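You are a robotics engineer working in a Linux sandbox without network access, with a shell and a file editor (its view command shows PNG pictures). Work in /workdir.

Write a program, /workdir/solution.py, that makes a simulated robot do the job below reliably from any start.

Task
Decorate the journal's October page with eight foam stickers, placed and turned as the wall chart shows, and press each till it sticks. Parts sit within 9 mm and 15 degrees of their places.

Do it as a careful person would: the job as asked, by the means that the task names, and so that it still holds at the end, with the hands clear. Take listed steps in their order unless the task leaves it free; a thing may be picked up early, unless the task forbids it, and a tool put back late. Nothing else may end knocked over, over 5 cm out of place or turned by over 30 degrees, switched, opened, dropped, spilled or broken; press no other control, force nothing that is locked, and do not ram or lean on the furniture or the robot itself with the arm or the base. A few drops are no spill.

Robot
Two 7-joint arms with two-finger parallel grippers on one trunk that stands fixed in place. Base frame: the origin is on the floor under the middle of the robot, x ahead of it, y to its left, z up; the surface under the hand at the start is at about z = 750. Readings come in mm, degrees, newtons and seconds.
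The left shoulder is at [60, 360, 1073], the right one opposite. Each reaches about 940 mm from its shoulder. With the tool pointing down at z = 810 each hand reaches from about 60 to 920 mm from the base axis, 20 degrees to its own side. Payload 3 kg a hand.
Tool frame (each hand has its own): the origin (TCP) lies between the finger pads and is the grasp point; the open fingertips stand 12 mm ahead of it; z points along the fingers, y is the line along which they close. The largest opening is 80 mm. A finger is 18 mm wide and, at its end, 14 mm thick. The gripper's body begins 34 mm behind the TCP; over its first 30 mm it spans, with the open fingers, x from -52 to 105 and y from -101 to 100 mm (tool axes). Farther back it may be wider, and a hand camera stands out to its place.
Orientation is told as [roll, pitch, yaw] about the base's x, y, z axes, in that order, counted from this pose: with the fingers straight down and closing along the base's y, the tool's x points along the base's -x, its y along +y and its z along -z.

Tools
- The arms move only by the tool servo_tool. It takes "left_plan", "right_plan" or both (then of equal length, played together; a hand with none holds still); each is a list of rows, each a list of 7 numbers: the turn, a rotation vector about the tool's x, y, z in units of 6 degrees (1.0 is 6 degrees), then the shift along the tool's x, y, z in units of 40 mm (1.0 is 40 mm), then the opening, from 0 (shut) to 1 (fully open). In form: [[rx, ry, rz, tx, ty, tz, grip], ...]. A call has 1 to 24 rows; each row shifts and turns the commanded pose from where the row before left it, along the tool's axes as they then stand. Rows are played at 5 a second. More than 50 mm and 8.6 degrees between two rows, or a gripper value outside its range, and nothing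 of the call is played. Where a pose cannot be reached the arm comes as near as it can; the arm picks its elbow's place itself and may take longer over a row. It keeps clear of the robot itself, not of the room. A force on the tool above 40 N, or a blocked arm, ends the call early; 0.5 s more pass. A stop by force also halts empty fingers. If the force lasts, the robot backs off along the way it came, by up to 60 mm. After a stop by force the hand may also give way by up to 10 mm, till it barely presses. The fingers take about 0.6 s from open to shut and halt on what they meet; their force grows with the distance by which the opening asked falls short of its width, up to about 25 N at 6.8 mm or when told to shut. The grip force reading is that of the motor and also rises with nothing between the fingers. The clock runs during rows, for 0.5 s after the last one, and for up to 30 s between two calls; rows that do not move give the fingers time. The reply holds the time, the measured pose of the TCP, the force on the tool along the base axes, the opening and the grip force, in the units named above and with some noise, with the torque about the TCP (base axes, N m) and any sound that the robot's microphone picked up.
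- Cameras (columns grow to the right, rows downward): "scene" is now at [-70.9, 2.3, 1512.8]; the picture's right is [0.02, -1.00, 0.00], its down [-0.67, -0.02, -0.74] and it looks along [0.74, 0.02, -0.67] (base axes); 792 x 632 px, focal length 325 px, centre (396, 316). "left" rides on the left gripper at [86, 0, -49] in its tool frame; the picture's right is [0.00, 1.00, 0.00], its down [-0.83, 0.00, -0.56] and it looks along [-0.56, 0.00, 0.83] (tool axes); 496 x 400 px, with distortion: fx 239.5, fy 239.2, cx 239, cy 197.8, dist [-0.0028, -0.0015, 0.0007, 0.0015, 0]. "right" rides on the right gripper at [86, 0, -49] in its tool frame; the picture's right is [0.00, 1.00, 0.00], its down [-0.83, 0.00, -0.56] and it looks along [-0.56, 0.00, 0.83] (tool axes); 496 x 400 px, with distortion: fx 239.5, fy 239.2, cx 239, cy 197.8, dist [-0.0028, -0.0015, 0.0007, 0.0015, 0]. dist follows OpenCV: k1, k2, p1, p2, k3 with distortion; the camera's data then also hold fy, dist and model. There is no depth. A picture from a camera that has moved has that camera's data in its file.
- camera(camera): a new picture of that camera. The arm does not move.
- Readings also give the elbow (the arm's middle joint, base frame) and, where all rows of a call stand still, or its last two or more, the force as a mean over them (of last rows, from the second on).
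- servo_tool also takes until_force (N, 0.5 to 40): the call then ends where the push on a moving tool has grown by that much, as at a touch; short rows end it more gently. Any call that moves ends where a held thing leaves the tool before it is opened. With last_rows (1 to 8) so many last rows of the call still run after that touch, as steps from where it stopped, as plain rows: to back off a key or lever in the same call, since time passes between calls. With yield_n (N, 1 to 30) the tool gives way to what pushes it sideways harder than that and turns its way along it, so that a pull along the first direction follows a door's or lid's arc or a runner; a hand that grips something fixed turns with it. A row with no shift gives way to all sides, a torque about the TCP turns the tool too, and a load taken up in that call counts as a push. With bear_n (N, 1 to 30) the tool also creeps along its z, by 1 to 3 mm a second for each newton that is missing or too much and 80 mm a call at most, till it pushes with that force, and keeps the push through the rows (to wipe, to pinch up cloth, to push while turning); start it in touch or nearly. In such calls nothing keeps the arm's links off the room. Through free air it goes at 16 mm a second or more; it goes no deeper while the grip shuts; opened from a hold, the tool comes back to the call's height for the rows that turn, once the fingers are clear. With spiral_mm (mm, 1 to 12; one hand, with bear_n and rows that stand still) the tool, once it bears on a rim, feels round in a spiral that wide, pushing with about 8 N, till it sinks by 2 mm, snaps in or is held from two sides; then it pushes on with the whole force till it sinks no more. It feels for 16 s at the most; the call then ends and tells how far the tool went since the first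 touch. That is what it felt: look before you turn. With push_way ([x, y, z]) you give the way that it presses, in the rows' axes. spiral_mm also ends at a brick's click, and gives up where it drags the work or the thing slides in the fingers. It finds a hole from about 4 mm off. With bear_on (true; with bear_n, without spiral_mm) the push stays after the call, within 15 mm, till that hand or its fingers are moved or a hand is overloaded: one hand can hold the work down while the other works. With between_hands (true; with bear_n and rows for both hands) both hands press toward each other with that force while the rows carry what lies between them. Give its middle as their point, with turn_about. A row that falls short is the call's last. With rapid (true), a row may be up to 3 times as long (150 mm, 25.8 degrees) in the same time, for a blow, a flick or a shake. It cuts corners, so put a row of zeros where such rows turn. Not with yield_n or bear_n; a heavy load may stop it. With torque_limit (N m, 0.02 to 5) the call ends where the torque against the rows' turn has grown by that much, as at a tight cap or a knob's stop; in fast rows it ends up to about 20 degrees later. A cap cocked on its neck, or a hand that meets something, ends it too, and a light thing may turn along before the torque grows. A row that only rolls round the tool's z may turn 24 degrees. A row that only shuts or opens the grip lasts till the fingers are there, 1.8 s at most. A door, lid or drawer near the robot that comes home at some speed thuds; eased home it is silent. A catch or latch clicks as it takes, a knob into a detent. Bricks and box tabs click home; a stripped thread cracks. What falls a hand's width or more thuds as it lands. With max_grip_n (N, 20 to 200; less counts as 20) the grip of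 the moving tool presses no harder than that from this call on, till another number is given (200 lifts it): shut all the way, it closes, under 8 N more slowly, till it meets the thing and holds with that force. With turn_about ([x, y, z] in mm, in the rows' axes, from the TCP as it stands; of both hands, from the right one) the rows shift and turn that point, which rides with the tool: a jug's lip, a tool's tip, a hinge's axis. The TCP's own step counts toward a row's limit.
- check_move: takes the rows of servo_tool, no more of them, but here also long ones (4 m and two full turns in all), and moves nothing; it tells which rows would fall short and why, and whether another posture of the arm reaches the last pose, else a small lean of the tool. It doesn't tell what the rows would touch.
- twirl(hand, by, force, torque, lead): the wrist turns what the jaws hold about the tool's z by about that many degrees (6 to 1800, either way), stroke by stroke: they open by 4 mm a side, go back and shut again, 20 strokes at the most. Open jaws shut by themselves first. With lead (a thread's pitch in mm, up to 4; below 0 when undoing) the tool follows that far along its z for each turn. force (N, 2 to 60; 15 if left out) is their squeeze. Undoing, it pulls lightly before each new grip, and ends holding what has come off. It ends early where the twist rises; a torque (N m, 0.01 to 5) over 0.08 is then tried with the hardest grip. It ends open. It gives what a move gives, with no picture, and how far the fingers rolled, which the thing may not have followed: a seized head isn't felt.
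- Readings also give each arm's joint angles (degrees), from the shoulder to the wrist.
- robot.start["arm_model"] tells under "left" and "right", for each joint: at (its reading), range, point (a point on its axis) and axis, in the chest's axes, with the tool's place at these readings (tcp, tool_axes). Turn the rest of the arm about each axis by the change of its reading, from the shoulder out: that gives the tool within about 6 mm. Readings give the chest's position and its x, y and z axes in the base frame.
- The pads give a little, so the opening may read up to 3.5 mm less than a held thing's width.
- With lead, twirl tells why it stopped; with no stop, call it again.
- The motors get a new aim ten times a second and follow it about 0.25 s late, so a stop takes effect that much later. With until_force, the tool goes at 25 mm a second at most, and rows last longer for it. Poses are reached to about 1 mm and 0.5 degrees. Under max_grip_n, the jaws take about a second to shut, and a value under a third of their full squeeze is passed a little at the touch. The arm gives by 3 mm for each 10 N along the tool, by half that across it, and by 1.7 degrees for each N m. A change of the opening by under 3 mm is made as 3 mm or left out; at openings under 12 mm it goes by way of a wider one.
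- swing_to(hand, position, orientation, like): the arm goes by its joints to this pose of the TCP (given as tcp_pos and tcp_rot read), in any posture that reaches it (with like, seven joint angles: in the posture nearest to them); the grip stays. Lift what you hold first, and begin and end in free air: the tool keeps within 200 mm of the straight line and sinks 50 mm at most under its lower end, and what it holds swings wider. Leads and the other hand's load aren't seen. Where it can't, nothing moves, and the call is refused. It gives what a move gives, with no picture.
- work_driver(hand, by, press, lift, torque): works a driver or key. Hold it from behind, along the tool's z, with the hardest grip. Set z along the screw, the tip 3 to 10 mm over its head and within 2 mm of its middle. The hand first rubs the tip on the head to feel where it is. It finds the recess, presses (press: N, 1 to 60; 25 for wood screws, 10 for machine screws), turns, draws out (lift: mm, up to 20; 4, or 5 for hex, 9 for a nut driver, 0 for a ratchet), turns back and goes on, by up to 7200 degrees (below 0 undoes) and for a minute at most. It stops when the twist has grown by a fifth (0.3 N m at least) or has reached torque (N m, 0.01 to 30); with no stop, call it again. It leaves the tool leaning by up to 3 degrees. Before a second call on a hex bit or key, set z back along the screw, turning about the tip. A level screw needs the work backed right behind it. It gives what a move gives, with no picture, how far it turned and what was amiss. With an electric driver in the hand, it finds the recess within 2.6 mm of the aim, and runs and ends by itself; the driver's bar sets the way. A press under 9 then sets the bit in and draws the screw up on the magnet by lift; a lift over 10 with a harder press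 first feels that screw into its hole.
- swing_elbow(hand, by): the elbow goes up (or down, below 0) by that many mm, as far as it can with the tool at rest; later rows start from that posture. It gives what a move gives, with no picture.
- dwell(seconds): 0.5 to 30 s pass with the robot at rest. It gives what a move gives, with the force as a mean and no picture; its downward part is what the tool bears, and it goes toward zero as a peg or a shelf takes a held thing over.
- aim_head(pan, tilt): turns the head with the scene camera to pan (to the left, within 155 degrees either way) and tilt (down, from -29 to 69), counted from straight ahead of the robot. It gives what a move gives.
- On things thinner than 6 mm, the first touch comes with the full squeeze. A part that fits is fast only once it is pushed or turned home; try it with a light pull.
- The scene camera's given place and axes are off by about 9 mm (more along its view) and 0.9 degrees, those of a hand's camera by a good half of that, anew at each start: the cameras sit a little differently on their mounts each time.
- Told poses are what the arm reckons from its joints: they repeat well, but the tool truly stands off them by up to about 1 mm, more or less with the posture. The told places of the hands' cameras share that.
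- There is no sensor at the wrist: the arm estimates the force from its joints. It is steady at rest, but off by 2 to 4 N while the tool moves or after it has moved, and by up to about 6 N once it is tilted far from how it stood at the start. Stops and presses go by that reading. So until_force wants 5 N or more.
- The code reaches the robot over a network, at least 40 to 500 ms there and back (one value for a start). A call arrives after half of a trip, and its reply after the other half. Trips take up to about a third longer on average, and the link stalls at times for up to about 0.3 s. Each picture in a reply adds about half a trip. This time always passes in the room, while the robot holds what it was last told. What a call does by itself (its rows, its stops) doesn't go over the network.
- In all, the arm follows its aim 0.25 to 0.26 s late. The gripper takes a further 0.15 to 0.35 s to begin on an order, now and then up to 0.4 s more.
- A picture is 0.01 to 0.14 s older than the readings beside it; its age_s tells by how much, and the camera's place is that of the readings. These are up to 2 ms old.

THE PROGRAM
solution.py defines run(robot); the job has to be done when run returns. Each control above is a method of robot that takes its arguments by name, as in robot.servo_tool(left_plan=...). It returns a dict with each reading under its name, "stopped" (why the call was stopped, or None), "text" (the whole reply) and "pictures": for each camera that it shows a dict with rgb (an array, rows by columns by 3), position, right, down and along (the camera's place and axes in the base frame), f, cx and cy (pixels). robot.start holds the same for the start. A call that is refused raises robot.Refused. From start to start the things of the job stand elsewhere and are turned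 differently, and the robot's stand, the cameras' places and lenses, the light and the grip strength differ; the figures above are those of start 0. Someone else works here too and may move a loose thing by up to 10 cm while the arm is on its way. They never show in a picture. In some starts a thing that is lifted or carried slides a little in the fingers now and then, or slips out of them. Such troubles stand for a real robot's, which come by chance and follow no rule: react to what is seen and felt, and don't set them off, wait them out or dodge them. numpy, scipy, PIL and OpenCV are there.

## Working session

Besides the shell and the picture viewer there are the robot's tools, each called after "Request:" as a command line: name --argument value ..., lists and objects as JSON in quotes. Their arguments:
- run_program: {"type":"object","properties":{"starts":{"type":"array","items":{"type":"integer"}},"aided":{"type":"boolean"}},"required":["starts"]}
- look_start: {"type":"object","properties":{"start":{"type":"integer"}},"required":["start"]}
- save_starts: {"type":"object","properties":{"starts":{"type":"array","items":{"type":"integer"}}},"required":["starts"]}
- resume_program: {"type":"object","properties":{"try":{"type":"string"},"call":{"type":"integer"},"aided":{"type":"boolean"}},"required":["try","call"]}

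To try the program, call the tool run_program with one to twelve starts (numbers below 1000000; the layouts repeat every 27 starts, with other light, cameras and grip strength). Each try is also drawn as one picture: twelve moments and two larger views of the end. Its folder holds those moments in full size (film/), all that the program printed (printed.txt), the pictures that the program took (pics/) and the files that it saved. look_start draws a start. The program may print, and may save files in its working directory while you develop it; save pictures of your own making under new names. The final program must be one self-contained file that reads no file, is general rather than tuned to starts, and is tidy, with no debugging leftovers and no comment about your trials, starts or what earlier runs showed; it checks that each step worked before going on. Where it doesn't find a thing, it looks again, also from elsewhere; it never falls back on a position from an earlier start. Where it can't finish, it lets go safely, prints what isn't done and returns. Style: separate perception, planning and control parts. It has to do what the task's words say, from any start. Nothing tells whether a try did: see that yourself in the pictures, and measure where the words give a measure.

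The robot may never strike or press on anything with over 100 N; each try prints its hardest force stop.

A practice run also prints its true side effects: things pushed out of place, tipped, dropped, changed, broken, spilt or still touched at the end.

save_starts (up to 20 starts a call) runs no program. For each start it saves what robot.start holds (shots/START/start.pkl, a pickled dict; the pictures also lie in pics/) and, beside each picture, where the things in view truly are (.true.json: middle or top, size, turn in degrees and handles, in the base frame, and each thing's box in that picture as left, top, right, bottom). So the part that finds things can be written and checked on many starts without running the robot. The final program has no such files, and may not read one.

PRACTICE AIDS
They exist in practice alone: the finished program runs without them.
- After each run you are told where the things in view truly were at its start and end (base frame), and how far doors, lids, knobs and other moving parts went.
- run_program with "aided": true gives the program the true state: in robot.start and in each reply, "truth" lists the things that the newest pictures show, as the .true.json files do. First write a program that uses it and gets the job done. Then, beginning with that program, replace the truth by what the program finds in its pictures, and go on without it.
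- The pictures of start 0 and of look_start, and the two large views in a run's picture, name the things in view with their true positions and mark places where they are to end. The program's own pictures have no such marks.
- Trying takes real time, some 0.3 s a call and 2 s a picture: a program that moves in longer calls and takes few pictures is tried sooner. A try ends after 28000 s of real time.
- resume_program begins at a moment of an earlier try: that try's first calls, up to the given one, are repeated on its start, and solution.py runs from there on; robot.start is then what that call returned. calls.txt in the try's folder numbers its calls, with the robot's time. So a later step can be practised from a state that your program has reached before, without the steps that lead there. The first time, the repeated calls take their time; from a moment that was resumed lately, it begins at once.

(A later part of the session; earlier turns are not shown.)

```bash
cd /workdir && cat parts/p8*
```

```text
# ---------------------------------------------------------------------------------------------
# The job
# ---------------------------------------------------------------------------------------------

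CLOSE_ENOUGH = (4.0, 6.0)     # offset and turn at which a sticker is left where it lies
GOOD_ENOUGH = (6.0, 10.0)     # the same, once it has been moved several times
TOLERANCE = (9.0, 15.0)
PRESS_FORCE, PRESS_SECONDS = 9.0, 2.0
LEAST_LEAN = 12.0             # a sticker that seems to lean less is handled as a level one
RELAY_COST = 1.2              # of laying a sticker down on its way, to grip it anew
CLEAR_COST = 25.0             # a dearer move would bring the fingers onto something
MOVES_IN_A_ROW, MOST_MOVES, MOST_VAIN_HUNTS = 5, 14, 3    # for each sticker
ROUNDS = 4


def within(offset, limits):
    return offset[0] <= limits[0] and offset[1] <= limits[1]


class Desk:
    """What is known of the things on the desk."""

    def __init__(self, obstacles, page):
        self.obstacles, self.page = obstacles, page
        self.places = {}     # of the stickers, where they were last seen or let go
        self.rack = None
        self.litter = np.zeros((0, 2))    # points of other low things, which may roll at a touch

    def on_page(self, place, margin=0.0):
        over = np.all(np.abs(self.page.inward(place.xy)) < PAGE_SIZE / 2 + margin)
        return over and place.z < RAIL_Z

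    def beyond_spine(self, point):
        return np.all(self.page.inward(point) > PAGE_SIZE / 2 * [-1.1, 1.0])

    def in_plain_view(self, place):
        """Whether a sticker at this place lies level, with no rail to hide it."""
        return not place.lean and (place.z > RAIL_Z or not self.rack.covers(place.xy))

    def page_moved_to(self, page):
        for sticker, place in self.places.items():
            if self.on_page(place):
                self.places[sticker] = page.carrying(place.relative_to(self.page))
        self.page = page

    def rack_moved(self, seen):
        """Follow the rack after some of the untouched stickers on it, and those after the rack."""
        self.rack.follow(seen)
        for sticker, home in self.rack.homes.items():
            self.places[sticker] = seen.get(sticker, self.rack.place.carrying(home))

    def note_litter(self, views, middle, reach):
        """Replace what is known of the other low things around a point by what views show."""
        self.litter = self.litter[np.abs(self.litter - middle).max(1) > reach]
        found = loose_things(views, middle, reach, self.around(None).clutter)
        self.litter = np.r_[self.litter, found]

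    def grounds(self, point, reach):
        """The heights that a sticker can rest on within reach of a point."""
        beyond_page = np.max(np.abs(self.page.inward(point)) - PAGE_SIZE / 2)
        heights = [] if beyond_page < -reach or self.rack.covers(point, -reach) else [TABLE_Z]
        if beyond_page < reach:
            heights += [PAGE_Z]
        if self.rack.covers(point, reach):
            heights += [RACK_FLOOR_Z, RAIL_Z]
        return heights

    def settled(self, sticker, place):
        """A roughly measured place, corrected by what the sticker must be resting on."""
        if place.lean < LEAST_LEAN:
            place = Place(*place[:4])
        errors = sticker.lowest_at(place) - np.array(self.grounds(place.xy, 15.0))
        error = min(errors, key=abs)
        resting = abs(error) < 3.0 + place.lean / 10 or errors.max() < 0.0
        return place._replace(z=place.z - error) if resting else place

    def gripping_places(self, sticker):
        """Level places to take a sticker at; for a leaning one, also lower and toward its foot."""
        place = self.places[sticker]
        if not place.lean:
            return [place]
        downhill = np.array([place.lean_y, -place.lean_x]) / place.lean
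        tips = [z for z in [*self.grounds(place.xy, 30.0), place.z - 8.0]
                if max(place.z - 16.0, TABLE_Z) <= z < place.z - 1.0]
        return [Place(*(place.xy + aside * downhill), z + THICKNESS, place.turn)
                for z, aside in product(tips or [TABLE_Z], (0.0, 4.0, 8.0, 12.0))]

    def around(self, handled):
        """What is in the way when a sticker is handled."""
        spine = PAGE_SIZE[1] / 2
        facing_page = grid(np.arange(-105.0, 106.0, 3.0), np.arange(spine + 1, spine + 40, 4.0))
        this_page = grid(np.linspace(-0.5, 0.5, 53), np.linspace(-0.5, 0.5, 35)) * PAGE_SIZE
        points = [self.rack.tops(), at_height(self.litter, self.page.z),
                  at_height(self.page.outward(this_page.reshape(-1, 2)), self.page.z),
                  at_height(self.page.outward(facing_page.reshape(-1, 2)), self.page.z + 8.0)]
        for sticker, place in self.places.items():
            if sticker is not handled:
                rings = np.r_[sticker.outline[::3], 0.5 * sticker.outline[::12]]
                points.append(place.on_face(turned(rings, place.turn)))
        return Surroundings(self.obstacles, np.concatenate(points))

    def raised_things(self, handled):
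        clutter = self.around(handled).clutter
        return clutter[np.abs(clutter[:, 2] - self.page.z) > 1.0, :2]

    def goal_is_free(self, sticker):
        room = np.float32(self.page.carrying(sticker.goal).outward(sticker.face.outline))
        return not any(cv2.intersectConvexConvex(room, np.float32(place.outward(other.outline)))[0]
                       for other, place in self.places.items() if other is not sticker)

    def table_spots(self):
        """Points of the table before the journal."""
        ahead = -PAGE_SIZE[0] / 2 - np.array([75.0, 110.0, 145.0])
        return self.page.outward(grid(ahead, np.arange(-240.0, 121.0, 40.0)).reshape(-1, 2))

    def resting_places(self, sticker, lettering):
        """Free places on the page where a sticker can be laid to be gripped anew."""
        spots = grid(np.arange(-80.0, 81.0, 8.0), np.arange(-44.0, 45.0, 8.0)).reshape(-1, 2)
        taken = np.r_[self.page.inward(self.raised_things(sticker)), lettering.points[::20]]
        room = cKDTree(taken).query(spots)[0] - np.linalg.norm(sticker.outline, axis=1).max()
        room = np.minimum(room, 8.0) - 0.01 * np.linalg.norm(spots - [-50, -20], axis=1)
        chosen = []
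        for spot in spots[np.argsort(-room)[:np.sum(room > -2.0)]]:
            if all(np.linalg.norm(spot - other) > 35 for other in chosen):
                chosen.append(spot)
        return [self.page.carrying(Place(*spot, THICKNESS, turn))
                for spot in chosen[:4] for turn in (0, 30, -30, 60, -60, 90, -90, 135, -135, 180)]


def places_to_look(middle):
    """A point, then points around it, the nearest first."""
    offsets = grid(*[170.0 * np.arange(-3, 4)] * 2).reshape(-1, 2)
    points = middle + offsets[np.argsort(np.linalg.norm(offsets, axis=1), kind="stable")]
    return [point for point in points if 380 < point[0] < 950 and abs(point[1]) < 500]


class Job:
    def __init__(self, robot):
        self.arms = {hand: Arm(robot, hand) for hand in HANDS}
        self.working = None
        self.desk = self.lettering = None
        self.stickers = []
        self.penalties = defaultdict(float)    # sticker's side -> added costs of its grips
        self.lost = set()      # stickers whose place and height must be found anew
        self.ways = {}         # sticker -> points that it was carried over, the last first
        self.moves, self.vain_hunts = Counter(), Counter()
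        self.placed, self.pressed = set(), set()
        self.troubles = {}

    # --- moving ---

    def go(self, arm, pose, pace=40.0):
        arm.follow(plan_route(arm.hand, arm.pose, pose, self.desk.obstacles, arm.holding), pace)

    def travel(self, hand, pose):
        """Take an empty hand to a pose, with the other one out of the way."""
        arm = self.arms[hand]
        if self.working != hand or arm.wound_up:
            self.park()
        self.working = hand
        try:
            self.go(arm, pose)
        except OutOfReach:
            self.park()
            self.working = hand
            self.go(arm, pose)
        return arm

    def park(self):
        """Take the working hand aside, and unwind its arm there."""
        arm = self.arms.get(self.working)
        if arm is None:
            return
        try:
            self.go(arm, PARKED[arm.hand])
        except OutOfReach:
            if np.linalg.norm(arm.pose[:3] - PARKED[arm.hand][:3]) > 100.0:
                raise
        if arm.wound_up or np.linalg.norm(arm.pose - PARKED[arm.hand]) > 5.0:
            arm.swing_home()
        self.working = None

    def with_change_of_arm(self, hand, cost):
        return cost + (0.0 if hand == self.working else 0.7)

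    def overview(self, point, z, distance, frames=1):
        """A steep view of a point of the desk by the better placed arm; None if out of reach."""
        plans = {hand: plan_view(hand, np.r_[point, z], distance, self.desk.obstacles, arm.pose)
                 for hand, arm in self.arms.items()}
        hand = min(HANDS, key=lambda hand: self.with_change_of_arm(hand, plans[hand][0]))
        cost, pose = plans[hand]
        if not np.isfinite(cost):
            return None
        self.arms[hand].set_opening(FULL_OPENING)
        try:
            return self.travel(hand, pose).look(frames)
        except OutOfReach:
            return None

    # --- getting ready ---

    def face_wall(self, arm):
        """Yield views of the wall ahead from several places."""
        side = np.sign(SHOULDER[arm.hand][1])
        for x, y, z in ((680, 250, 1100), (680, 80, 1100), (640, 420, 1100), (600, 200, 1220),
                        (660, 330, 1040), (620, 130, 1040), (600, 500, 1160)):
            arm.follow([np.array([x, side * y, z, 0.0, CAMERA_SLANT - 90.0])])
            yield arm.look()

    def calibrate(self, arm):
        """Measure how the camera sits, from views that show each pad against the bare wall."""
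        arm.set_opening(FULL_OPENING)
        marks = {}
        for view in self.face_wall(arm):
            marks = {side: pad_marks(view, side) or marks.get(side) for side in (-1, 1)}
            mount = measure_mount(view, marks) if all(marks.values()) else None
            if mount is not None:
                arm.mount = mount
                return
        raise Failure(f"the {arm.hand} camera doesn't show the finger pads")

    def study_chart(self, arm):
        """Find the chart, judge its distance from two views, and read it from close by."""
        for far in self.face_wall(arm):
            far_corners = find_chart_frame(far)
            if far_corners is None:
                continue
            closer = 70.0 * unit(far.rays(far_corners).mean(0))
            arm.follow([raised(arm.pose + np.r_[closer, 0, 0], 20.0)])
            near = arm.look()
            near_corners = find_chart_frame(near)
            if near_corners is None:
                continue
            frame = triangulate([far, near], [far_corners, near_corners])
            distance = max(np.ptp(frame[:, 2]) * near.lens[1, 1] / 250.0, 220.0)
            for farther, aside in ((1.0, 0.0), (1.1, 50.0), (1.25, -50.0)):
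                eye = frame.mean(0) + [-farther * distance, aside, 0.23 * farther * distance]
                pose = np.r_[eye - arm.axes @ CAMERA_AT, arm.pose[3:]]
                if np.isfinite(reach_costs(arm.hand, pose[None])[0]):
                    arm.follow([pose])
                    view = arm.look(frames=4)
                    corners = find_chart_frame(view)
                    chart = None if corners is None else read_chart(view, corners)
                    if chart:
                        return chart
        return None

    def scan(self, arm, point):
        """A view of the desk around a point from well above, and the stereo points in it."""
        middle = aimed_poses(np.r_[point, TABLE_Z], 390.0, [0.0], [10.0])[0]
        views = []
        for step in ((0, 0), (0, 40), (-40, 0), (0, -40), (40, 0)):
            arm.follow([middle + np.r_[step, 0, 0, 0]])
            views.append(arm.look())
        return views[0], stereo_points(views)

    def prepare(self):
        for arm in self.arms.values():
            arm.follow([raised(arm.pose, max(1050.0 - arm.pose[2], 0.0)), PARKED[arm.hand]])
        chart, scans = None, []
        for hand, point in (("left", (640, 180)), ("right", (700, -120))):
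            arm = self.arms[hand]
            self.calibrate(arm)
            chart = chart or self.study_chart(arm)
            scans.append(self.scan(arm, point))
            arm.follow([PARKED[hand]])
        if not chart:
            raise Failure("the wall chart couldn't be read")
        self.stickers, self.lettering = chart
        views, points = zip(*scans)
        ahead = views[0].on_level([views[0].lens[:2, 2]], PAGE_Z)[0]
        self.desk = Desk(Obstacles(np.concatenate(points)), Place(*ahead, PAGE_Z, 0.0))
        if not self.note_page(views[0], reach=220.0):
            self.see_page()
        self.find_rack(views[::-1])

    def stickers_around(self, point):
        """The places of the stickers that lie at the rails' height around a point."""
        places = {}
        for distance in (240.0, 290.0, 200.0):
            view = self.overview(point, RAIL_Z, distance)
            for sticker in self.stickers if view else ():
                seen = sticker.pattern.search(view, Place(*point, RAIL_Z + THICKNESS, 0.0), 140)
                if seen and seen.score > sticker.pattern.sure_score:
                    places[sticker] = seen.place
            if len(places) in (0, STICKER_COUNT):
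                break
            point = np.mean([place.xy for place in places.values()], 0)
        return places

    def find_rack(self, views):
        """Note where the stickers lie on the first green thing that carries most of them."""
        middle = np.mean([view.eye[:2] for view in views], 0)
        others = (self.overview(point, RAIL_Z, 330.0) for point in places_to_look(middle))
        for view in filter(None, chain(views, others)):
            for patch in green_patches(view):
                places = self.stickers_around(patch)
                if len(places) > STICKER_COUNT // 2:
                    self.desk.rack = Rack(places)
                    self.lost = set(self.stickers) - set(places)
                    self.desk.places = places | dict.fromkeys(self.lost, self.desk.rack.place)
                    return
        raise Failure("the rack with the stickers wasn't found")

    # --- looking ---

    def note_page(self, view, reach=130.0):
        page = self.desk.page
        seen = (self.lettering.search(view, page, 15, 8) if reach < 200 else None) \
            or self.lettering.search(view, page, reach, 45)
        if seen:
            self.desk.page_moved_to(seen.place)
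        return bool(seen)

    def see_page(self):
        """Measure the page's place; returns a view of the whole page."""
        for point in places_to_look(self.desk.page.xy):
< truncated lines 320-451 >
... of other things")
        return move

    def discourage(self, side, grip, by):
        """Make like grips less welcome, should the sticker need moving again."""
        grips = grip_contacts(side)
        alike = np.abs(wrapped(2 * (grips.yaw - grip.yaw))) < 20
        self.penalties[side] += by * alike * (1 + 0.5 * (grips.tilt == grip.tilt))

    def transfer(self, sticker, most_cost):
        """Move a sticker to its goal, face up, or to a place from which that can be done."""
        desk, grips = self.desk, self.grips_on(sticker.up)
        if not desk.goal_is_free(sticker):
            raise Impasse("another sticker lies in its place")
        grips.span += 0.1 * desk.places[sticker].lean
        at_source = {hand: self.with_change_of_arm(hand, self.taking_costs(hand, sticker, grips))
                     .min(0) for hand in HANDS}
        (_, hand, grip), rest = self.plan_move(sticker, grips, at_source, most_cost)
        if on_rail(desk.places[sticker]) and not (grip.depth or self.arms[hand].touches):
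            self.feel_page(hand, sticker)
        self.moves[sticker] += 1
        self.discourage(sticker.up, grip, 0.4)
        self.ways.pop(sticker, None)
        self.pressed.clear()    # the fingers may brush any of them loose
        try:
            arm = self.pick(hand, sticker, grip)
        except Failure:
            self.discourage(sticker.up, grip, 1.2)
            raise
        arm.trail = [arm.pose]
        try:
            arm.follow([raised(arm.pose, 12.0 + grip.depth)], pace=4.0)
            if sticker.up is sticker.back and not rest:
                arm, grip, rest = self.hand_over(arm, sticker, grip)
            self.lay(arm, sticker, grip, rest.relative_to(desk.page) if rest else sticker.goal)
        except Failure:
            desk.places[sticker] = Place(*arm.pose[:2], TABLE_Z + THICKNESS, 0.0)
            self.ways[sticker] = subdivided([*arm.trail, arm.pose], 20.0, 360.0)[::-1, :2]
            raise

    def feel_page(self, hand, sticker):
        """Touch the page at a free place, so that the hand can then skim closely over a rail."""
        for rest in self.desk.resting_places(sticker, self.lettering):
            pose = within_twist(hand, np.array([*rest.xy, PAGE_Z + TIP_REACH, rest.turn, 0.0]))
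            if approach_costs(hand, pose[None], self.desk.obstacles)[0] < 1.0:
                arm = self.travel(hand, hover_over(hand, pose, self.desk.obstacles))
                arm.set_opening(15.0)
                arm.set_down(pose)
                arm.follow([raised(pose, 20.0)])
                return

    def pick(self, hand, sticker, grip):
        desk = self.desk
        best = self.taking_costs(hand, sticker, alone(grip)).argmin()
        pose = contact_poses(hand, grip, desk.gripping_places(sticker)[best])
        arm = self.travel(hand, hover_over(hand, pose, desk.obstacles))
        arm.set_opening(grip.span + 2 * PICK_PLAY)
        if desk.in_plain_view(desk.places[sticker]):
            desk.places[sticker] = self.last_look(arm, sticker, (7.0, 12.0))
            pose = contact_poses(hand, grip, desk.places[sticker])
        # From here on, a step that goes wrong may leave the sticker anywhere.
        desk.rack.homes.pop(sticker, None)
        self.lost.add(sticker)
        place = desk.places[sticker]
        if on_rail(place):
            arm.feel_down(raised(pose, arm.touch_height - (grip.depth or -0.7)), 11.0)
        else:
            arm.set_down(pose, 4.0 if desk.on_page(place) and not place.lean else 28.0)
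        if arm.pose[2] - tip_depth(grip.tilt) - arm.touch_height > place.z - 1.5:
            raise Failure("a finger came down on something")
        if not arm.grip(grip.width, SQUASH if grip.depth else 0.75 * SQUASH):
            raise Failure("the fingers didn't get hold of it")
        return arm

    def carry(self, arm, pose):
        """Take a held sticker to a pose."""
        if arm.holding:
            self.go(arm, pose, pace=25.0)
        if not arm.holding:
            raise Failure("it slipped out of the fingers")

    def grip_as_held(self, arm, sticker, grip):
        """The grip as the camera shows it now; as it was, if the sticker doesn't show clearly."""
        hand = hand_place(arm.pose)
        turn = hand.turn - grip.yaw
        expected = Place(*(hand.xy - turned([grip.x, grip.y], turn)),
                         hand.z - tip_depth(grip.tilt) + THICKNESS + grip.depth, turn)
        seen = grip.tilt > -15 and sticker.pattern.search(
            arm.look(), expected, 10, 36, arm.squash(grip))
        if not seen:
            return grip
        held, relative = grip.copy(), hand.relative_to(seen.place)
        held.x, held.y, held.yaw = relative.x, relative.y, relative.turn
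        return held

    def hand_over(self, giver, sticker, given):
        """Turn a held sticker over by upturning the hand, and take it with the other hand.

        Returns the other arm with its grip, and the resting place if its move ends at one.
        """
        taker = next(arm for arm in self.arms.values() if arm is not giver)
        meeting, offer = MEETING[giver.hand], offering_pose(giver.hand, given)
        aside = meeting + [0.0, 0.55 * PARKED[giver.hand][1], 0.0, 0.0, 0.0]
        turning = subdivided([meeting, offer, aside], 20.0, 15.0)
        if clearances(giver.hand, turning, self.desk.obstacles).min() < 10.0:
            raise Failure("there is no room to turn it over")
        self.carry(giver, meeting)
        above = raised(MEETING[taker.hand], 90.0)
        way_in = [PARKED[taker.hand], np.r_[PARKED[taker.hand][:2], above[2], 0.0, 0.0]]
        try:
            giver.follow([offer])
            taker.follow([*way_in, above])
            grip, rest = self.receive(taker, giver, sticker, given)
        except Failure:
            taker.set_opening(FULL_OPENING)
            taker.follow([raised(taker.pose, above[2] - taker.pose[2]), *way_in[::-1]])
            giver.follow([meeting, raised(meeting, CARRY_Z - meeting[2])])
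            raise
        giver.set_opening(given.span + 2 * PICK_PLAY)
        taker.trail = [taker.pose]
        taker.follow([raised(taker.pose, 50.0)], pace=8.0)
        giver.follow([aside])
        self.park()
        self.working = taker.hand
        return taker, grip, rest

    def receive(self, taker, giver, sticker, given):
        """Grip a sticker that the other hand holds out; returns the grip and the resting place."""
        if not giver.holding:
            raise Failure("it slipped out of the fingers")
        sticker.up, grips = sticker.face, self.grips_on(sticker.face)
        place, fingertips = offered(giver.pose, given)
        taker.follow([np.r_[place.xy, place.z + TIP_REACH + HOVER, MEETING[taker.hand][3:]]])
        seen = sticker.pattern.search(taker.look(), place, 12, 36, giver.squash(given))
        place = seen.place if seen else place
        at_source = {giver.hand: np.full(len(grips), np.inf),
                     taker.hand: receiving_costs(taker.hand, grips, place, fingertips)}
        (_, _, grip), rest = self.plan_move(sticker, grips, at_source, np.inf)
        taker.set_opening(grip.span + 2 * PICK_PLAY)
        pose = raised(contact_poses(taker.hand, grip, place), -grip.depth)
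        taker.feel_down(pose, 14.0)
        if taker.pose[2] > pose[2] + grip.depth:
            raise Failure("a finger came down on something")
        if not taker.grip(grip.width, SQUASH):
            raise Failure("the other hand didn't get hold of it")
        return grip, rest

    def lay(self, arm, sticker, grip, end_on_page):
        """Carry a held sticker to a place on the page, and let go of it there."""
        desk, hand = self.desk, arm.hand
        planned = desk.page.carrying(end_on_page)
        laying = contact_poses(hand, grip, planned)
        for distance in (115.0, 200.0):
            cost, pose = plan_view(hand, np.r_[desk.page.xy, PAGE_Z], distance, desk.obstacles,
                                   laying, steadiness=3.0)
            if np.isfinite(cost):
                self.carry(arm, pose)
                if self.note_page(arm.look()):
                    break
        around, grips, end = desk.around(sticker), alone(grip), desk.page.carrying(end_on_page)
        if not within(end.offset_from(planned), (4.0, 2.0)):
            spots = at_height(desk.table_spots(), TABLE_Z + THICKNESS)
            ends = [end, *desk.resting_places(sticker, self.lettering),
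                    *(Place(*spot, planned.turn) for spot in spots)]
            end = next((end for end in ends
                        if laying_costs(hand, grips, end, around)[0] < CLEAR_COST), None)
            if end is None:
                raise Failure("there is no place to lay it with this grip")
        self.carry(arm, raised(contact_poses(hand, grip, end), 15.0))
        held = self.grip_as_held(arm, sticker, grip)
        if np.isfinite(pose_costs(hand, contact_poses(hand, held, end)[None], desk.obstacles)[0]):
            grip = held
        pose = contact_poses(hand, grip, end)
        lift = LIFTS[release_costs(grips, pose[None], around).argmin()]
        if lift:
            arm.feel_down(raised(pose, arm.touch_height + lift), 4.0)
        else:
            arm.set_down(pose)
        arm.set_opening(grip.span + 2 * RELEASE_PLAY)
        desk.places[sticker] = end
        self.lost.discard(sticker)
        arm.follow([raised(arm.pose, 10.0)], pace=5.0)
        arm.set_opening(arm.asked_opening + 12.0)    # in case it still hangs on a pad
        arm.follow([raised(arm.pose, 12.0)], pace=12.0)

    def press(self, sticker):
        """Press a sticker onto the page with the shut fingertips."""
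        place, contacts, costs = self.desk.places[sticker], press_contacts(), {}
        for hand, arm in self.arms.items():
            poses = raised(contact_poses(hand, contacts, place), THICKNESS)
            costs[hand] = (self.with_change_of_arm(hand, contacts.cost)
                           + approach_costs(hand, poses, self.desk.obstacles)
                           + 0.002 * np.abs(poses[:, 3] - arm.pose[3]))
        cost, hand, contact = cheapest(costs, contacts)
        if not np.isfinite(cost):
            raise Failure("the fingers can't get at it")
        pose = contact_poses(hand, contact, place)
        arm = self.travel(hand, hover_over(hand, pose, self.desk.obstacles))
        place = self.last_look(arm, sticker, (6.0, 10.0))
        arm.set_opening(0.0)
        top = raised(contact_poses(hand, contact, place), THICKNESS)
        if arm.press_down(top, PRESS_FORCE, PRESS_SECONDS) < 0.8 * PRESS_FORCE:
            raise Failure("it wasn't pressed hard enough")

    # --- the steps of the job ---

    def offset(self, sticker):
        """How far a sticker is from its goal, by what was last seen."""
        return self.desk.places[sticker].offset_from(self.desk.page.carrying(sticker.goal))

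    def lies_at_goal(self, sticker, limits):
        flat = sticker.up is sticker.face and not self.desk.places[sticker].lean
        return flat and within(self.offset(sticker), limits)

    def give_up_step(self, sticker, failure):
        self.troubles[sticker] = str(failure)
        self.let_go()

    def bring_to_goal(self, sticker, most_cost):
        """Look and move a sticker in turn, until it is seen to lie at its goal."""
        for moves_left in range(MOVES_IN_A_ROW, -1, -1):
            try:
                self.locate(sticker)
                limits = CLOSE_ENOUGH if self.moves[sticker] < 3 else GOOD_ENOUGH
                if self.lies_at_goal(sticker, limits):
                    self.placed.add(sticker)
                    return
                if not moves_left or self.moves[sticker] >= MOST_MOVES:
                    raise Impasse("it couldn't be brought to its place")
                self.transfer(sticker, most_cost)
            except Failure as failure:
                self.give_up_step(sticker, failure)
                if isinstance(failure, Impasse):
                    return

    def fasten(self, sticker):
        """Press a placed sticker; after a press that didn't work, look for it and press anew."""
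        for attempt in range(3):
            try:
                if attempt:
                    self.locate(sticker)
                if self.lies_at_goal(sticker, TOLERANCE):
                    self.press(sticker)
                    self.pressed.add(sticker)
                return
            except Failure as failure:
                self.give_up_step(sticker, failure)

    def inspect(self):
        """Look at the page, and strike off the stickers that aren't at their goals any more."""
        for sticker in [sticker for sticker in self.stickers if sticker in self.placed]:
            try:
                self.locate(sticker)
                if not self.lies_at_goal(sticker, np.add(GOOD_ENOUGH, 1.0)):
                    raise Failure("it was shifted from its place")
            except Failure as failure:
                self.troubles[sticker] = str(failure)
                self.placed.discard(sticker)
                self.pressed.discard(sticker)

    def decorate(self):
        for _ in range(ROUNDS):
            for most_cost, sticker in product((CLEAR_COST, CLEAR_COST, np.inf), self.stickers):
                if sticker not in self.placed:
                    self.bring_to_goal(sticker, most_cost)
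            for sticker in self.stickers:
                if sticker in self.placed - self.pressed:
                    self.fasten(sticker)
            self.inspect()
            if len(self.pressed) == len(self.stickers):
                return

    def let_go(self):
        """Free the working hand: set down what it holds, and lift it off the desk."""
        arm = self.arms.get(self.working)
        if arm is None:
            return
        if arm.holding:
            arm.shift(DOWN * (arm.pose[2] - TABLE_Z), 3.0, rest=0, until_force=6.0)
            arm.shift(-DOWN, 1.0)
        if arm.asked_opening > 0.0:
            arm.set_opening(max(arm.asked_opening, arm.opening) + SQUASH + 2 * RELEASE_PLAY)
        arm.shift(-DOWN * max(CARRY_Z - arm.pose[2], 0.0), 10.0)

    def withdraw(self):
        self.let_go()
        self.park()

    def report(self):
        for sticker in self.stickers:
            if sticker in self.pressed:
                distance, turn = self.offset(sticker)
                print(f"Done: {sticker.name}, off by {distance:.1f} mm and {turn:.0f} degrees.")
            else:
                trouble = self.troubles.get(sticker, "it wasn't placed and pressed")
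                print(f"Not done: {sticker.name}: {trouble}.")


def run(robot):
    job = Job(robot)
    try:
        job.prepare()
        job.decorate()
    except Failure as failure:
        print(f"The job was given up: {failure}.")
    try:
        job.withdraw()
    except Failure as failure:
        print(f"The hands couldn't be parked: {failure}.")
    job.report()
```

```bash
cd /workdir && sed -n 315,455p parts/p8*
```

```text
        return bool(seen)

    def see_page(self):
        """Measure the page's place; returns a view of the whole page."""
        for point in places_to_look(self.desk.page.xy):
            view = self.overview(point, PAGE_Z, 240.0)
            if view and self.note_page(view):
                if np.linalg.norm(self.desk.page.xy - point) < 25:
                    return view
                return self.see_page()
        raise Failure("the October page wasn't found")

    def note_rack(self, view, rack):
        """Look for the untouched stickers on a rack at this place, and follow it if they show."""
        homes = self.desk.rack.homes
        found = {sticker: sticker.pattern.search(view, rack.carrying(home), 20, 30)
                 for sticker, home in homes.items()}
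        seen = {sticker: sighting.place for sticker, sighting in found.items() if sighting}
        if len(seen) > len(homes) / 2:
            self.desk.rack_moved(seen)

    def locate(self, sticker):
        """Measure a sticker's place, and that of the page or rack that it lies on."""
        desk = self.desk
        if desk.on_page(desk.places[sticker], margin=10.0):
            view = self.see_page()
        else:
            view = self.overview(desk.places[sticker].xy, desk.places[sticker].z, 220.0)
            if view:
                self.note_rack(view, desk.rack.place)
        seen = None
        if view and sticker not in self.lost:
            seen = sticker.pattern.search(view, desk.places[sticker], 10, 30)
        if seen:
            desk.places[sticker] = seen.place
        else:
            self.find_again(sticker)
        return desk.places[sticker]

    def find_again(self, sticker):
        """Find a lost sticker; if it moved along with the rack, follow the rack too."""
        desk = self.desk
        self.lost.add(sticker)
        place, view, near_views = self.hunt(sticker)
        self.lost.discard(sticker)
        home = desk.rack.homes.get(sticker)
        if home and place.z > RAIL_Z and place.lean < LEAST_LEAN:
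            self.note_rack(view, place.carrying(Place(0, 0, 0, 0).relative_to(home)))
        desk.places[sticker] = desk.settled(sticker, place)
        desk.note_litter(near_views, place.xy, 80.0)
        if home and not within(place.offset_from(desk.rack.place.carrying(home)), (4.0, 8.0)):
            del desk.rack.homes[sticker]

    def hunt(self, sticker):
        """Look for a sticker along its last way and all around; returns its place and views."""
        desk, last = self.desk, self.desk.places[sticker].xy
        if self.vain_hunts[sticker] >= MOST_VAIN_HUNTS:
            raise Impasse("it wasn't found")
        likely = [*self.ways.get(sticker, []), last, desk.rack.place.xy, desk.page.xy]
        visited = []
        for point in chain(likely, places_to_look(last)):
            # The sticker sheets beyond the journal show the same pictures.
            if desk.beyond_spine(point) or any(
                    np.linalg.norm(point - other) < 80 for other in visited):
                continue
            visited.append(point)
            view = self.overview(point, PAGE_Z, 260.0 - 30.0 * self.vain_hunts[sticker], frames=2)
            if view is None:
                continue
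            planes = [Place(*point, z + THICKNESS, 0.0) for z in desk.grounds(point, 120.0)]
            if np.linalg.norm(point - desk.rack.place.xy) < 130:
                planes += desk.rack.slopes()
            for side in (sticker.face, sticker.back):
                for rough in side.pattern.likely_places(view, planes, 120):
                    # The print on the facing page has outlines like those of the blank backs.
                    doubtful = side is sticker.back and desk.beyond_spine(rough.xy)
                    if doubtful and not self.vain_hunts[sticker]:
                        continue
                    place, near_views = self.confirm(side.pattern, rough)
                    if place:
                        sticker.up = side
                        return place, view, near_views
        self.vain_hunts[sticker] += 1
        raise Impasse("it wasn't found")

    def confirm(self, pattern, rough):
        """A sticker's place, height and lean, None if it isn't there; and the near views of it."""
        first = self.overview(rough.xy, np.clip(rough.z, TABLE_Z, RAIL_Z), 180.0, frames=2)
        if not (first and pattern.search(first, rough, 30, 30, leniency=0.1)):
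            return None, []
        arm = self.arms[self.working]
        poses = arm.pose + np.outer([40.0, -40.0], np.r_[heading(arm.pose[3] + 90.0), 0, 0, 0])
        self.go(arm, poses[pose_costs(arm.hand, poses, self.desk.obstacles).argmin()])
        faces = np.add(self.desk.grounds(rough.xy, 30.0), THICKNESS)
        views = [first, arm.look(frames=2)]
        return pattern.place_in_space(views, rough, faces), views

    def last_look(self, arm, sticker, limits):
        """From just above a sticker, measure its place once more."""
        expected, hover = self.desk.places[sticker], arm.pose
        seen = sticker.pattern.search(arm.look(), expected, 12, 30)
        if not seen:    # a lamp may glare on it from just there
            self.go(arm, way_up(arm.hand, hover, 50.0, self.desk.obstacles)[0])
            seen = sticker.pattern.search(arm.look(), expected, 12, 30)
            self.go(arm, hover)
        if not (seen and within(seen.place.offset_from(expected), limits)):
            self.lost.add(sticker)
            raise Failure("it wasn't where it had been seen")
        return seen.place

    # --- handling ---

    def taking_costs(self, hand, sticker, grips):
        """For each of a sticker's gripping places, the costs of these grips there."""
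        desk, around = self.desk, self.desk.around(sticker)
        return np.array([picking_costs(hand, grips, level, around)
                         + leaning_costs(grips, desk.places[sticker], level)
                         for level in desk.gripping_places(sticker)])

    def grips_on(self, side):
        grips = grip_contacts(side).copy()
        grips.cost += self.penalties[side]
        return grips

    def plan_move(self, sticker, grips, at_source, most_cost):
        """The grip for a sticker's next move, and the resting place if the move ends at one."""
        desk, around = self.desk, self.desk.around(sticker)
        if sticker.up is sticker.back:
            at_end = dict.fromkeys(HANDS, handing_costs(sticker))
        else:
            goal = desk.page.carrying(sticker.goal)
            at_end = {hand: laying_costs(hand, grips, goal, around) for hand in HANDS}
        rests = desk.resting_places(sticker, self.lettering)
        relay_cost = RELAY_COST * (1 + self.moves[sticker] / 3)
        cost, move = plan_transfer(grips, at_source, at_end, rests, around, relay_cost)
        if cost >= most_cost:
            raise Impasse("no grip on it is within reach and clear of other things")
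        return move

    def discourage(self, side, grip, by):
        """Make like grips less welcome, should the sticker need moving again."""
```

```bash
cd /workdir && cat parts/p7* && cat dev/debug.py
```

```text
# ---------------------------------------------------------------------------------------------
# Control
# ---------------------------------------------------------------------------------------------

ROWS_PER_CALL = 24
ROW_MM, ROW_DEGREES = 40.0, 6.0         # the units of a row
UPRIGHT = np.diag([-1.0, 1.0, -1.0])    # tool axes at zero roll, pitch and yaw
DOWN = np.array([0.0, 0.0, -1.0])
LEAST_GRIP_STEP = 3.4
GENTLEST_GRIP = 20.0
FOAM_SQUEEZE = (1.8, 12.0)              # least and most that a well gripped sticker answers with
MOST_STIFFNESS = 3.2                    # N per mm, of the arm on foam


class Arm:
    """One arm with its gripper and camera."""

    def __init__(self, robot, hand):
        self.robot, self.hand = robot, hand
        self.mount = np.zeros(4)
        self.biases = [np.zeros(3)]     # of the TCP's readings, against the camera's told places
        self.touches = []               # how far above their reckoned heights surfaces were met
        self.trail = []                 # the poses at which the last moves ended
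        self.pose = np.zeros(5)
        self.note(robot.start)
        self.asked_opening = min(self.opening, FULL_OPENING)

    def note(self, reply):
        def reading(name):
            return reply[f"{self.hand}_{name}"]

        turn = Rotation.from_euler("xyz", reading("tcp_rot"), degrees=True)
        self.axes = turn.as_matrix() @ UPRIGHT
        yaw = self.pose[3] + wrapped(bearing(self.axes[:2, 1]) - 90.0 - self.pose[3])
        tilt = np.degrees(np.arctan2(self.axes[2, 0], -self.axes[2, 2]))
        tilt = self.pose[4] + wrapped(tilt - self.pose[4])
        self.tcp_reading = np.array(reading("tcp_pos"))
        self.pose = np.r_[self.tcp_reading - np.median(self.biases[-5:], 0), yaw, tilt]
        self.joints = np.array(reading("joint angles"))
        self.opening, self.squeeze = reading("grip_width"), reading("grasp_force")
        self.force = np.array(reply.get(f"{self.hand}_mean force", reading("wrist_force")))

    def play(self, steps, **options):
        """Play rows of [turn, shift] with the opening asked; returns why they stopped, or None."""
        for first in range(0, len(steps), ROWS_PER_CALL):
            rows = [[*map(float, step), self.asked_opening / FULL_OPENING]
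                    for step in steps[first:first + ROWS_PER_CALL]]
            try:
                reply = self.robot.servo_tool(**{f"{self.hand}_plan": rows}, **options)
            except self.robot.Refused as refusal:
                raise Failure(f"the {self.hand} arm refused a move: {refusal}") from refusal
            self.note(reply)
            self.trail.append(self.pose)
            if reply["stopped"]:
                return reply["stopped"]
        return None

    def steps_through(self, poses):
        points = np.r_[[self.pose[:3]], poses[:, :3]]
        axes = np.r_[[self.axes], tool_axes(poses)]
        back = axes[:-1].transpose(0, 2, 1)
        turns = Rotation.from_matrix(back @ axes[1:]).as_rotvec(degrees=True)
        shifts = (back @ np.diff(points, axis=0)[..., None])[..., 0]
        return np.c_[turns / ROW_DEGREES, shifts / ROW_MM]

    def follow(self, waypoints, pace=40.0):
        """Go through poses in free air, at so many mm a row, and come to rest at the last."""
        ahead = subdivided([self.pose, *waypoints], pace, 7.0)
        goal, carrying, false_alarms = ahead[-1:], self.holding, 0
        while len(ahead):
            leg = ahead[:ROWS_PER_CALL - 2]
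            stop = self.play(np.r_[self.steps_through(leg), np.zeros((2, 6))])
            if not stop:
                ahead = ahead[len(leg):]
                continue
            # Foam that gives in the grip may lose touch with a pad for a moment.
            false_alarms += 1
            if "left the tool" not in stop or self.holding != carrying or false_alarms > 5:
                raise Failure(f"the {self.hand} arm was stopped: {stop}")
            nearest = np.linalg.norm((leg - self.pose) * [1, 1, 1, 5, 5], axis=1).argmin()
            ahead = np.r_[subdivided([self.pose, leg[nearest]], pace, 7.0), ahead[nearest + 1:]]
        if 1.2 < np.linalg.norm(self.pose - goal) < 8.0:
            self.play(np.r_[self.steps_through(goal), np.zeros((2, 6))])
        if np.linalg.norm(self.pose - goal) > 3.0:
            raise OutOfReach(f"the {self.hand} arm falls short of a pose")

    @property
    def wound_up(self):
        """Whether the upper arm has rolled over, which leaves its joints little room."""
        return abs(self.joints[2]) > 100.0

    def swing_home(self):
        """From near the parked pose, go to it in the posture that leaves the joints most room."""
        try:
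            self.note(self.robot.swing_to(
                hand=self.hand, position=PARKED[self.hand][:3].tolist(),
                orientation=[0.0, 0.0, 0.0], like=PARKED_JOINTS))
        except self.robot.Refused as refusal:
            raise OutOfReach(f"the {self.hand} arm refused to swing: {refusal}") from refusal

    def shift(self, by, pace, rest=2, **options):
        """Shift the arm's aim, also against a load; returns why it stopped, or None."""
        count = max(1, int(np.ceil(np.linalg.norm(by) / pace)))
        step = np.r_[np.zeros(3), self.axes.T @ by / count / ROW_MM]
        return self.play(np.r_[[step] * count, np.zeros((rest, 6))], **options)

    def set_opening(self, opening):
        """Move the fingers, and wait till they are there."""
        opening = float(np.clip(opening, 0.0, FULL_OPENING))
        if opening == self.asked_opening:
            return
        self.asked_opening = opening
        for _ in range(5):
            stop = self.play(np.zeros((7, 6)), max_grip_n=GENTLEST_GRIP)
            if not stop and (self.opening < 10.0 or self.squeeze < FOAM_SQUEEZE[1]):
                break

    @property
    def holding(self):
        return self.squeeze > 0.9 and self.opening > 10.0

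    def squeeze_to(self, opening):
        """Set the opening; returns the squeeze once the fingers have stopped overshooting."""
        self.set_opening(opening)
        readings = [(self.opening, self.squeeze)]
        for _ in range(10):
            if self.play(np.zeros((2, 6))):
                readings = []
            readings.append((self.opening, self.squeeze))
            if len(readings) >= 3 and np.ptp(readings[-3:], axis=0).max() < 1.5:
                break
        return np.mean(readings[-3:], 0)[1]

    def grip(self, width, squash):
        """Close on foam of about this width; returns whether it feels like that."""
        squeeze = self.squeeze_to(width - squash)
        if squeeze < FOAM_SQUEEZE[0]:
            squeeze = self.squeeze_to(self.asked_opening - LEAST_GRIP_STEP)
        for _ in range(2):
            if squeeze > FOAM_SQUEEZE[1]:    # the fingers overshot and stay there
                squeeze = self.squeeze_to(self.opening + LEAST_GRIP_STEP)
        return self.holding and squeeze < FOAM_SQUEEZE[1]

    def squash(self, grip):
        """Along which way, and by what share, the fingers narrow a sticker in this grip."""
        return self.axes[:2, 1] * np.clip(1.0 - self.opening / grip.width, 0.0, 0.3)

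    def feel_down(self, pose, above, beyond=0.0):
        """Lower the hand from so far above a pose to so far beyond it; returns if it touched."""
        self.follow([raised(pose, above + 8.0), raised(pose, above)], pace=12.0)
        for _ in range(3):
            way = DOWN * (self.pose[2] - pose[2] + beyond)
            if not self.shift(way, 1.0, rest=0, until_force=6.0):
                return False
            if self.pose[2] < pose[2] + self.touch_height + 1.0:
                break
        return True

    @property
    def touch_height(self):
        """How far above a surface's reckoned height the fingertips meet it."""
        return float(np.median(self.touches)) if self.touches else 1.0

    def set_down(self, pose, above=4.0):
        """Bring the fingertips onto the surface that a pose has them on, or else to the pose."""
        if not self.feel_down(pose, above, 4.5):
            self.follow([raised(pose, self.touch_height + 0.5)], pace=2.0)
        elif abs(self.pose[2] - pose[2]) < 2.5:
            self.touches.append(self.pose[2] - pose[2])

    def press_down(self, top, force, seconds):
        """Press straight down at a pose that just touches; returns the force that was kept up."""
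        self.follow([raised(top, 12.0)])
        self.follow([raised(top, 2.5)], pace=4.0)
        unloaded, start = self.force[2], self.pose[2]
        step, depth = 2.5, 0.0
        while step > 0.3 and depth < 16.0:
            if self.shift(DOWN * step, 0.8):
                raise Failure("the press was stopped")
            depth += step
            step = min(force - (self.force[2] - unloaded), 0.7 * force) / MOST_STIFFNESS
        if self.play(np.zeros((round(5 * seconds), 6))):
            raise Failure("the press was stopped")
        kept = self.force[2] - unloaded
        self.shift(-DOWN * depth, 0.8, rest=0)
        self.follow([np.r_[self.pose[:2], start + 15.0, self.pose[3:]]], pace=8.0)
        return kept

    def look(self, frames=1):
        """A view from the hand's camera; several frames give one with less grain."""
        shots = [self.robot.camera(camera=self.hand)["pictures"][self.hand] for _ in range(frames)]
        picture = {**shots[-1], "rgb": np.mean([shot["rgb"] for shot in shots], 0)}
        view = View(picture, self.opening, self.mount)
        self.biases.append(self.tcp_reading - view.tcp)
        self.pose[:3] = view.tcp
        return view


# ---- development logging ----
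import json, pickle, time, traceback
_LOG = open('log.txt', 'w')
_S = {'t': 0.0, 'truth': {}, 'fresh': {}, 'n': 0, 'depth': 0, 'job': None, 'calls': 0}
_NAMES = ['ice cream', 'donut', 'ice lolly', 'macaron', 'strawberry', 'cupcake', 'cheesecake', 'chocolate cake']
np.set_printoptions(linewidth=200, suppress=True, precision=1)
def _log(*a):
    print('%6.1f c%-4d' % (_S['t'], _S['calls']), '  ' * _S['depth'], *a, file=_LOG, flush=True)
def _name(k):
    j = _S['job']
    return _NAMES[j.stickers.index(k)] if j and k in j.stickers else '?'
def _fmt(v):
    if isinstance(v, Sticker): return _name(v)
    if isinstance(v, Place): return '(%.1f %.1f %.1f %.1f' % tuple(v[:4]) + (' lean %.0f %.0f)' % v[4:] if v.lean else ')')
    if isinstance(v, Arm): return v.hand
    if isinstance(v, np.record): return '<x%.1f y%.1f yaw%.0f t%.0f d%.1f o%.1f w%.1f c%.1f>' % tuple(v)
    if isinstance(v, np.recarray): return 'contacts'
    if isinstance(v, np.ndarray): return str(v) if v.size < 7 else 'arr'
    if isinstance(v, (float, np.floating)): return '%.2f' % v
    if isinstance(v, (tuple, list)): return '[' + ' '.join(map(_fmt, v[:8])) + ']'
    if isinstance(v, Pattern): return v.layer
    if isinstance(v, (View, Obstacles)): return type(v).__name__
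    if isinstance(v, dict): return 'dict'
    return str(v)
def _trace(cls, name, enter=True, after=None):
    inner = getattr(cls, name)
    def outer(self, *a, **k):
        if enter: _log(name, *map(_fmt, a)); _S['depth'] += 1
        try:
            r = inner(self, *a, **k)
        except Exception as e:
            _log('!!', name, type(e).__name__, e); raise
        finally:
            if enter: _S['depth'] -= 1
        if after: _log(' ' + name, *([] if enter else map(_fmt, a)), '->', _fmt(r), after(self, r, *a))
        return r
    setattr(cls, name, outer)
def _true(k, place):
    t = _S['fresh'].get('foam %s sticker' % _name(k))
    if not t: return ''
    if k.up is k.back or t['tilt'] > 90: return 'TRUE back %s yaw %s tilt %s' % (t['centre'], t['yaw'], t['tilt'])
    p = _tplace(k, t); a = _S['job'].arms[_S['job'].working]
    return 'TRUE %s tilt %s err(hand axes) %s %.0f' % (_fmt(p), t['tilt'], turned(place.xy - p.xy, -a.pose[3]), wrapped(place.turn - p.turn))
_DT = [-10, 0, 20, 0, 0, -20, 0, 20]
def _tplace(k, t):
    dt = _DT[_S['job'].stickers.index(k)]; o = turned(k.face.outline, dt)
    return Place(*(t['centre'][:2] - turned((o.min(0) + o.max(0)) / 2, t['yaw'] + 90)), t['centre'][2] + 2, wrapped(t['yaw'] + 90 + dt))
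def _armstate(a): return '%s pose %s F %s open %.1f asked %.1f sq %.1f elbow %s' % (a.hand, a.pose, a.force, a.opening, a.asked_opening, a.squeeze, np.int32(a.joints))
for _n in ('prepare', 'bring_to_goal', 'fasten', 'inspect', 'transfer', 'pick', 'lay', 'press', 'let_go', 'withdraw', 'hunt', 'hand_over', 'receive', 'feel_page'): _trace(Job, _n)
_trace(Job, 'calibrate', False, lambda s, r, a: '%s bias %s' % (np.round(a.mount, 2), a.biases[-1]))
_trace(Job, 'locate', False, lambda s, r, k: 'off %s %s' % (_fmt(s.offset(k)), _true(k, r)))
_trace(Job, 'stickers_around', False, lambda s, r, p: len(r))
_trace(Job, 'confirm', False, lambda s, r, k, p: ''); _trace(Desk, 'note_litter', False, lambda s, r, *a: len(s.litter))
_trace(Job, 'last_look', False, lambda s, r, a, k, l: _true(k, r))
_trace(Job, 'grip_as_held', False, lambda s, r, a, k, g: _true(k, hand_place(a.pose)))
_trace(Job, 'note_rack', False, lambda s, r, *a: '%s rails %s' % (_fmt(s.desk.rack.place), s.desk.rack.rails))
_trace(Job, 'note_page', False, lambda s, r, *a: '%s %s %s' % (s.working, _fmt(s.desk.page), [(t['centre'], t['yaw']) for n, t in _S['fresh'].items() if n == 'bullet journal']))
for _n in ('grip', 'press_down', 'feel_down', 'swing_home'): _trace(Arm, _n, False, lambda s, r, *a: _armstate(s))
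_note, _look, _play, _init, _plan = Arm.note, Arm.look, Arm.play, Job.__init__, plan_transfer
def _n2(self, reply):
    _S['t'] = reply.get('t', _S['t']); _S['truth'].update({t['name']: t for t in reply.get('truth') or []}); _note(self, reply)
Arm.note = _n2
def _p2(self, steps, **o):
    _S['calls'] += -(-len(steps) // 24)
    r = _play(self, steps, **o)
    if r and 'as was asked' not in r: _log('STOP', r[:70], _armstate(self))
    return r
Arm.play = _p2
def _l2(self, frames=1):
    _S['calls'] += frames
    robot = self.robot
    class Tap:
        def camera(_, **k):
            r = robot.camera(**k); _S['fresh'] = {t['name']: t for t in r.get('truth') or []}; return r
    self.robot = Tap()
    try: v = _look(self, frames)
    finally: self.robot = robot
    print(json.dumps([_S['calls'], self.hand, self.opening, {n: [t['centre'], t['yaw'], t['tilt']] for n, t in _S['fresh'].items() if n.startswith('foam')}]), file=_TRUTH, flush=True)
    print(self.hand, self.biases[-1].round(2).tolist(), self.pose.round(0).tolist(), file=_BIAS, flush=True)
    return v
_BIAS = open('bias.txt', 'w'); _TRUTH = open('truth.txt', 'w')
Arm.look = _l2
def _i2(self, robot):
    _init(self, robot); _S['job'] = self
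Job.__init__ = _i2
def plan_transfer(*a):
    r = _plan(*a); _log('plan', _fmt(r)); return r
_sq = Arm.squeeze_to
def _sq2(self, opening):
    series, play = [], Arm.play
    def tap(s, steps, **o):
        r = play(s, steps, **o); series.append('%s%.1f/%.1f' % ('!' if r else '', s.opening, s.squeeze)); return r
    Arm.play = tap
    try: return _sq(self, opening)
    finally: Arm.play = play; _log('squeeze_to %.1f:' % opening, *series)
Arm.squeeze_to = _sq2
_off = offered
_srch = Pattern.search
def _s2(self, view, around, reach, turn_range=180.0, squash=UNSQUASHED, leniency=0.0):
    r = _srch(self, view, around, reach, turn_range, squash, leniency)
    if around.z > 1000:
        k = next(k for k in _S['job'].stickers if k.face.pattern is self)
        _log('offer expected', _fmt(around), 'seen', r and (_fmt(r.place), round(r.score, 2)), _true(k, r.place if r else around))
    return r
Pattern.search = _s2
```

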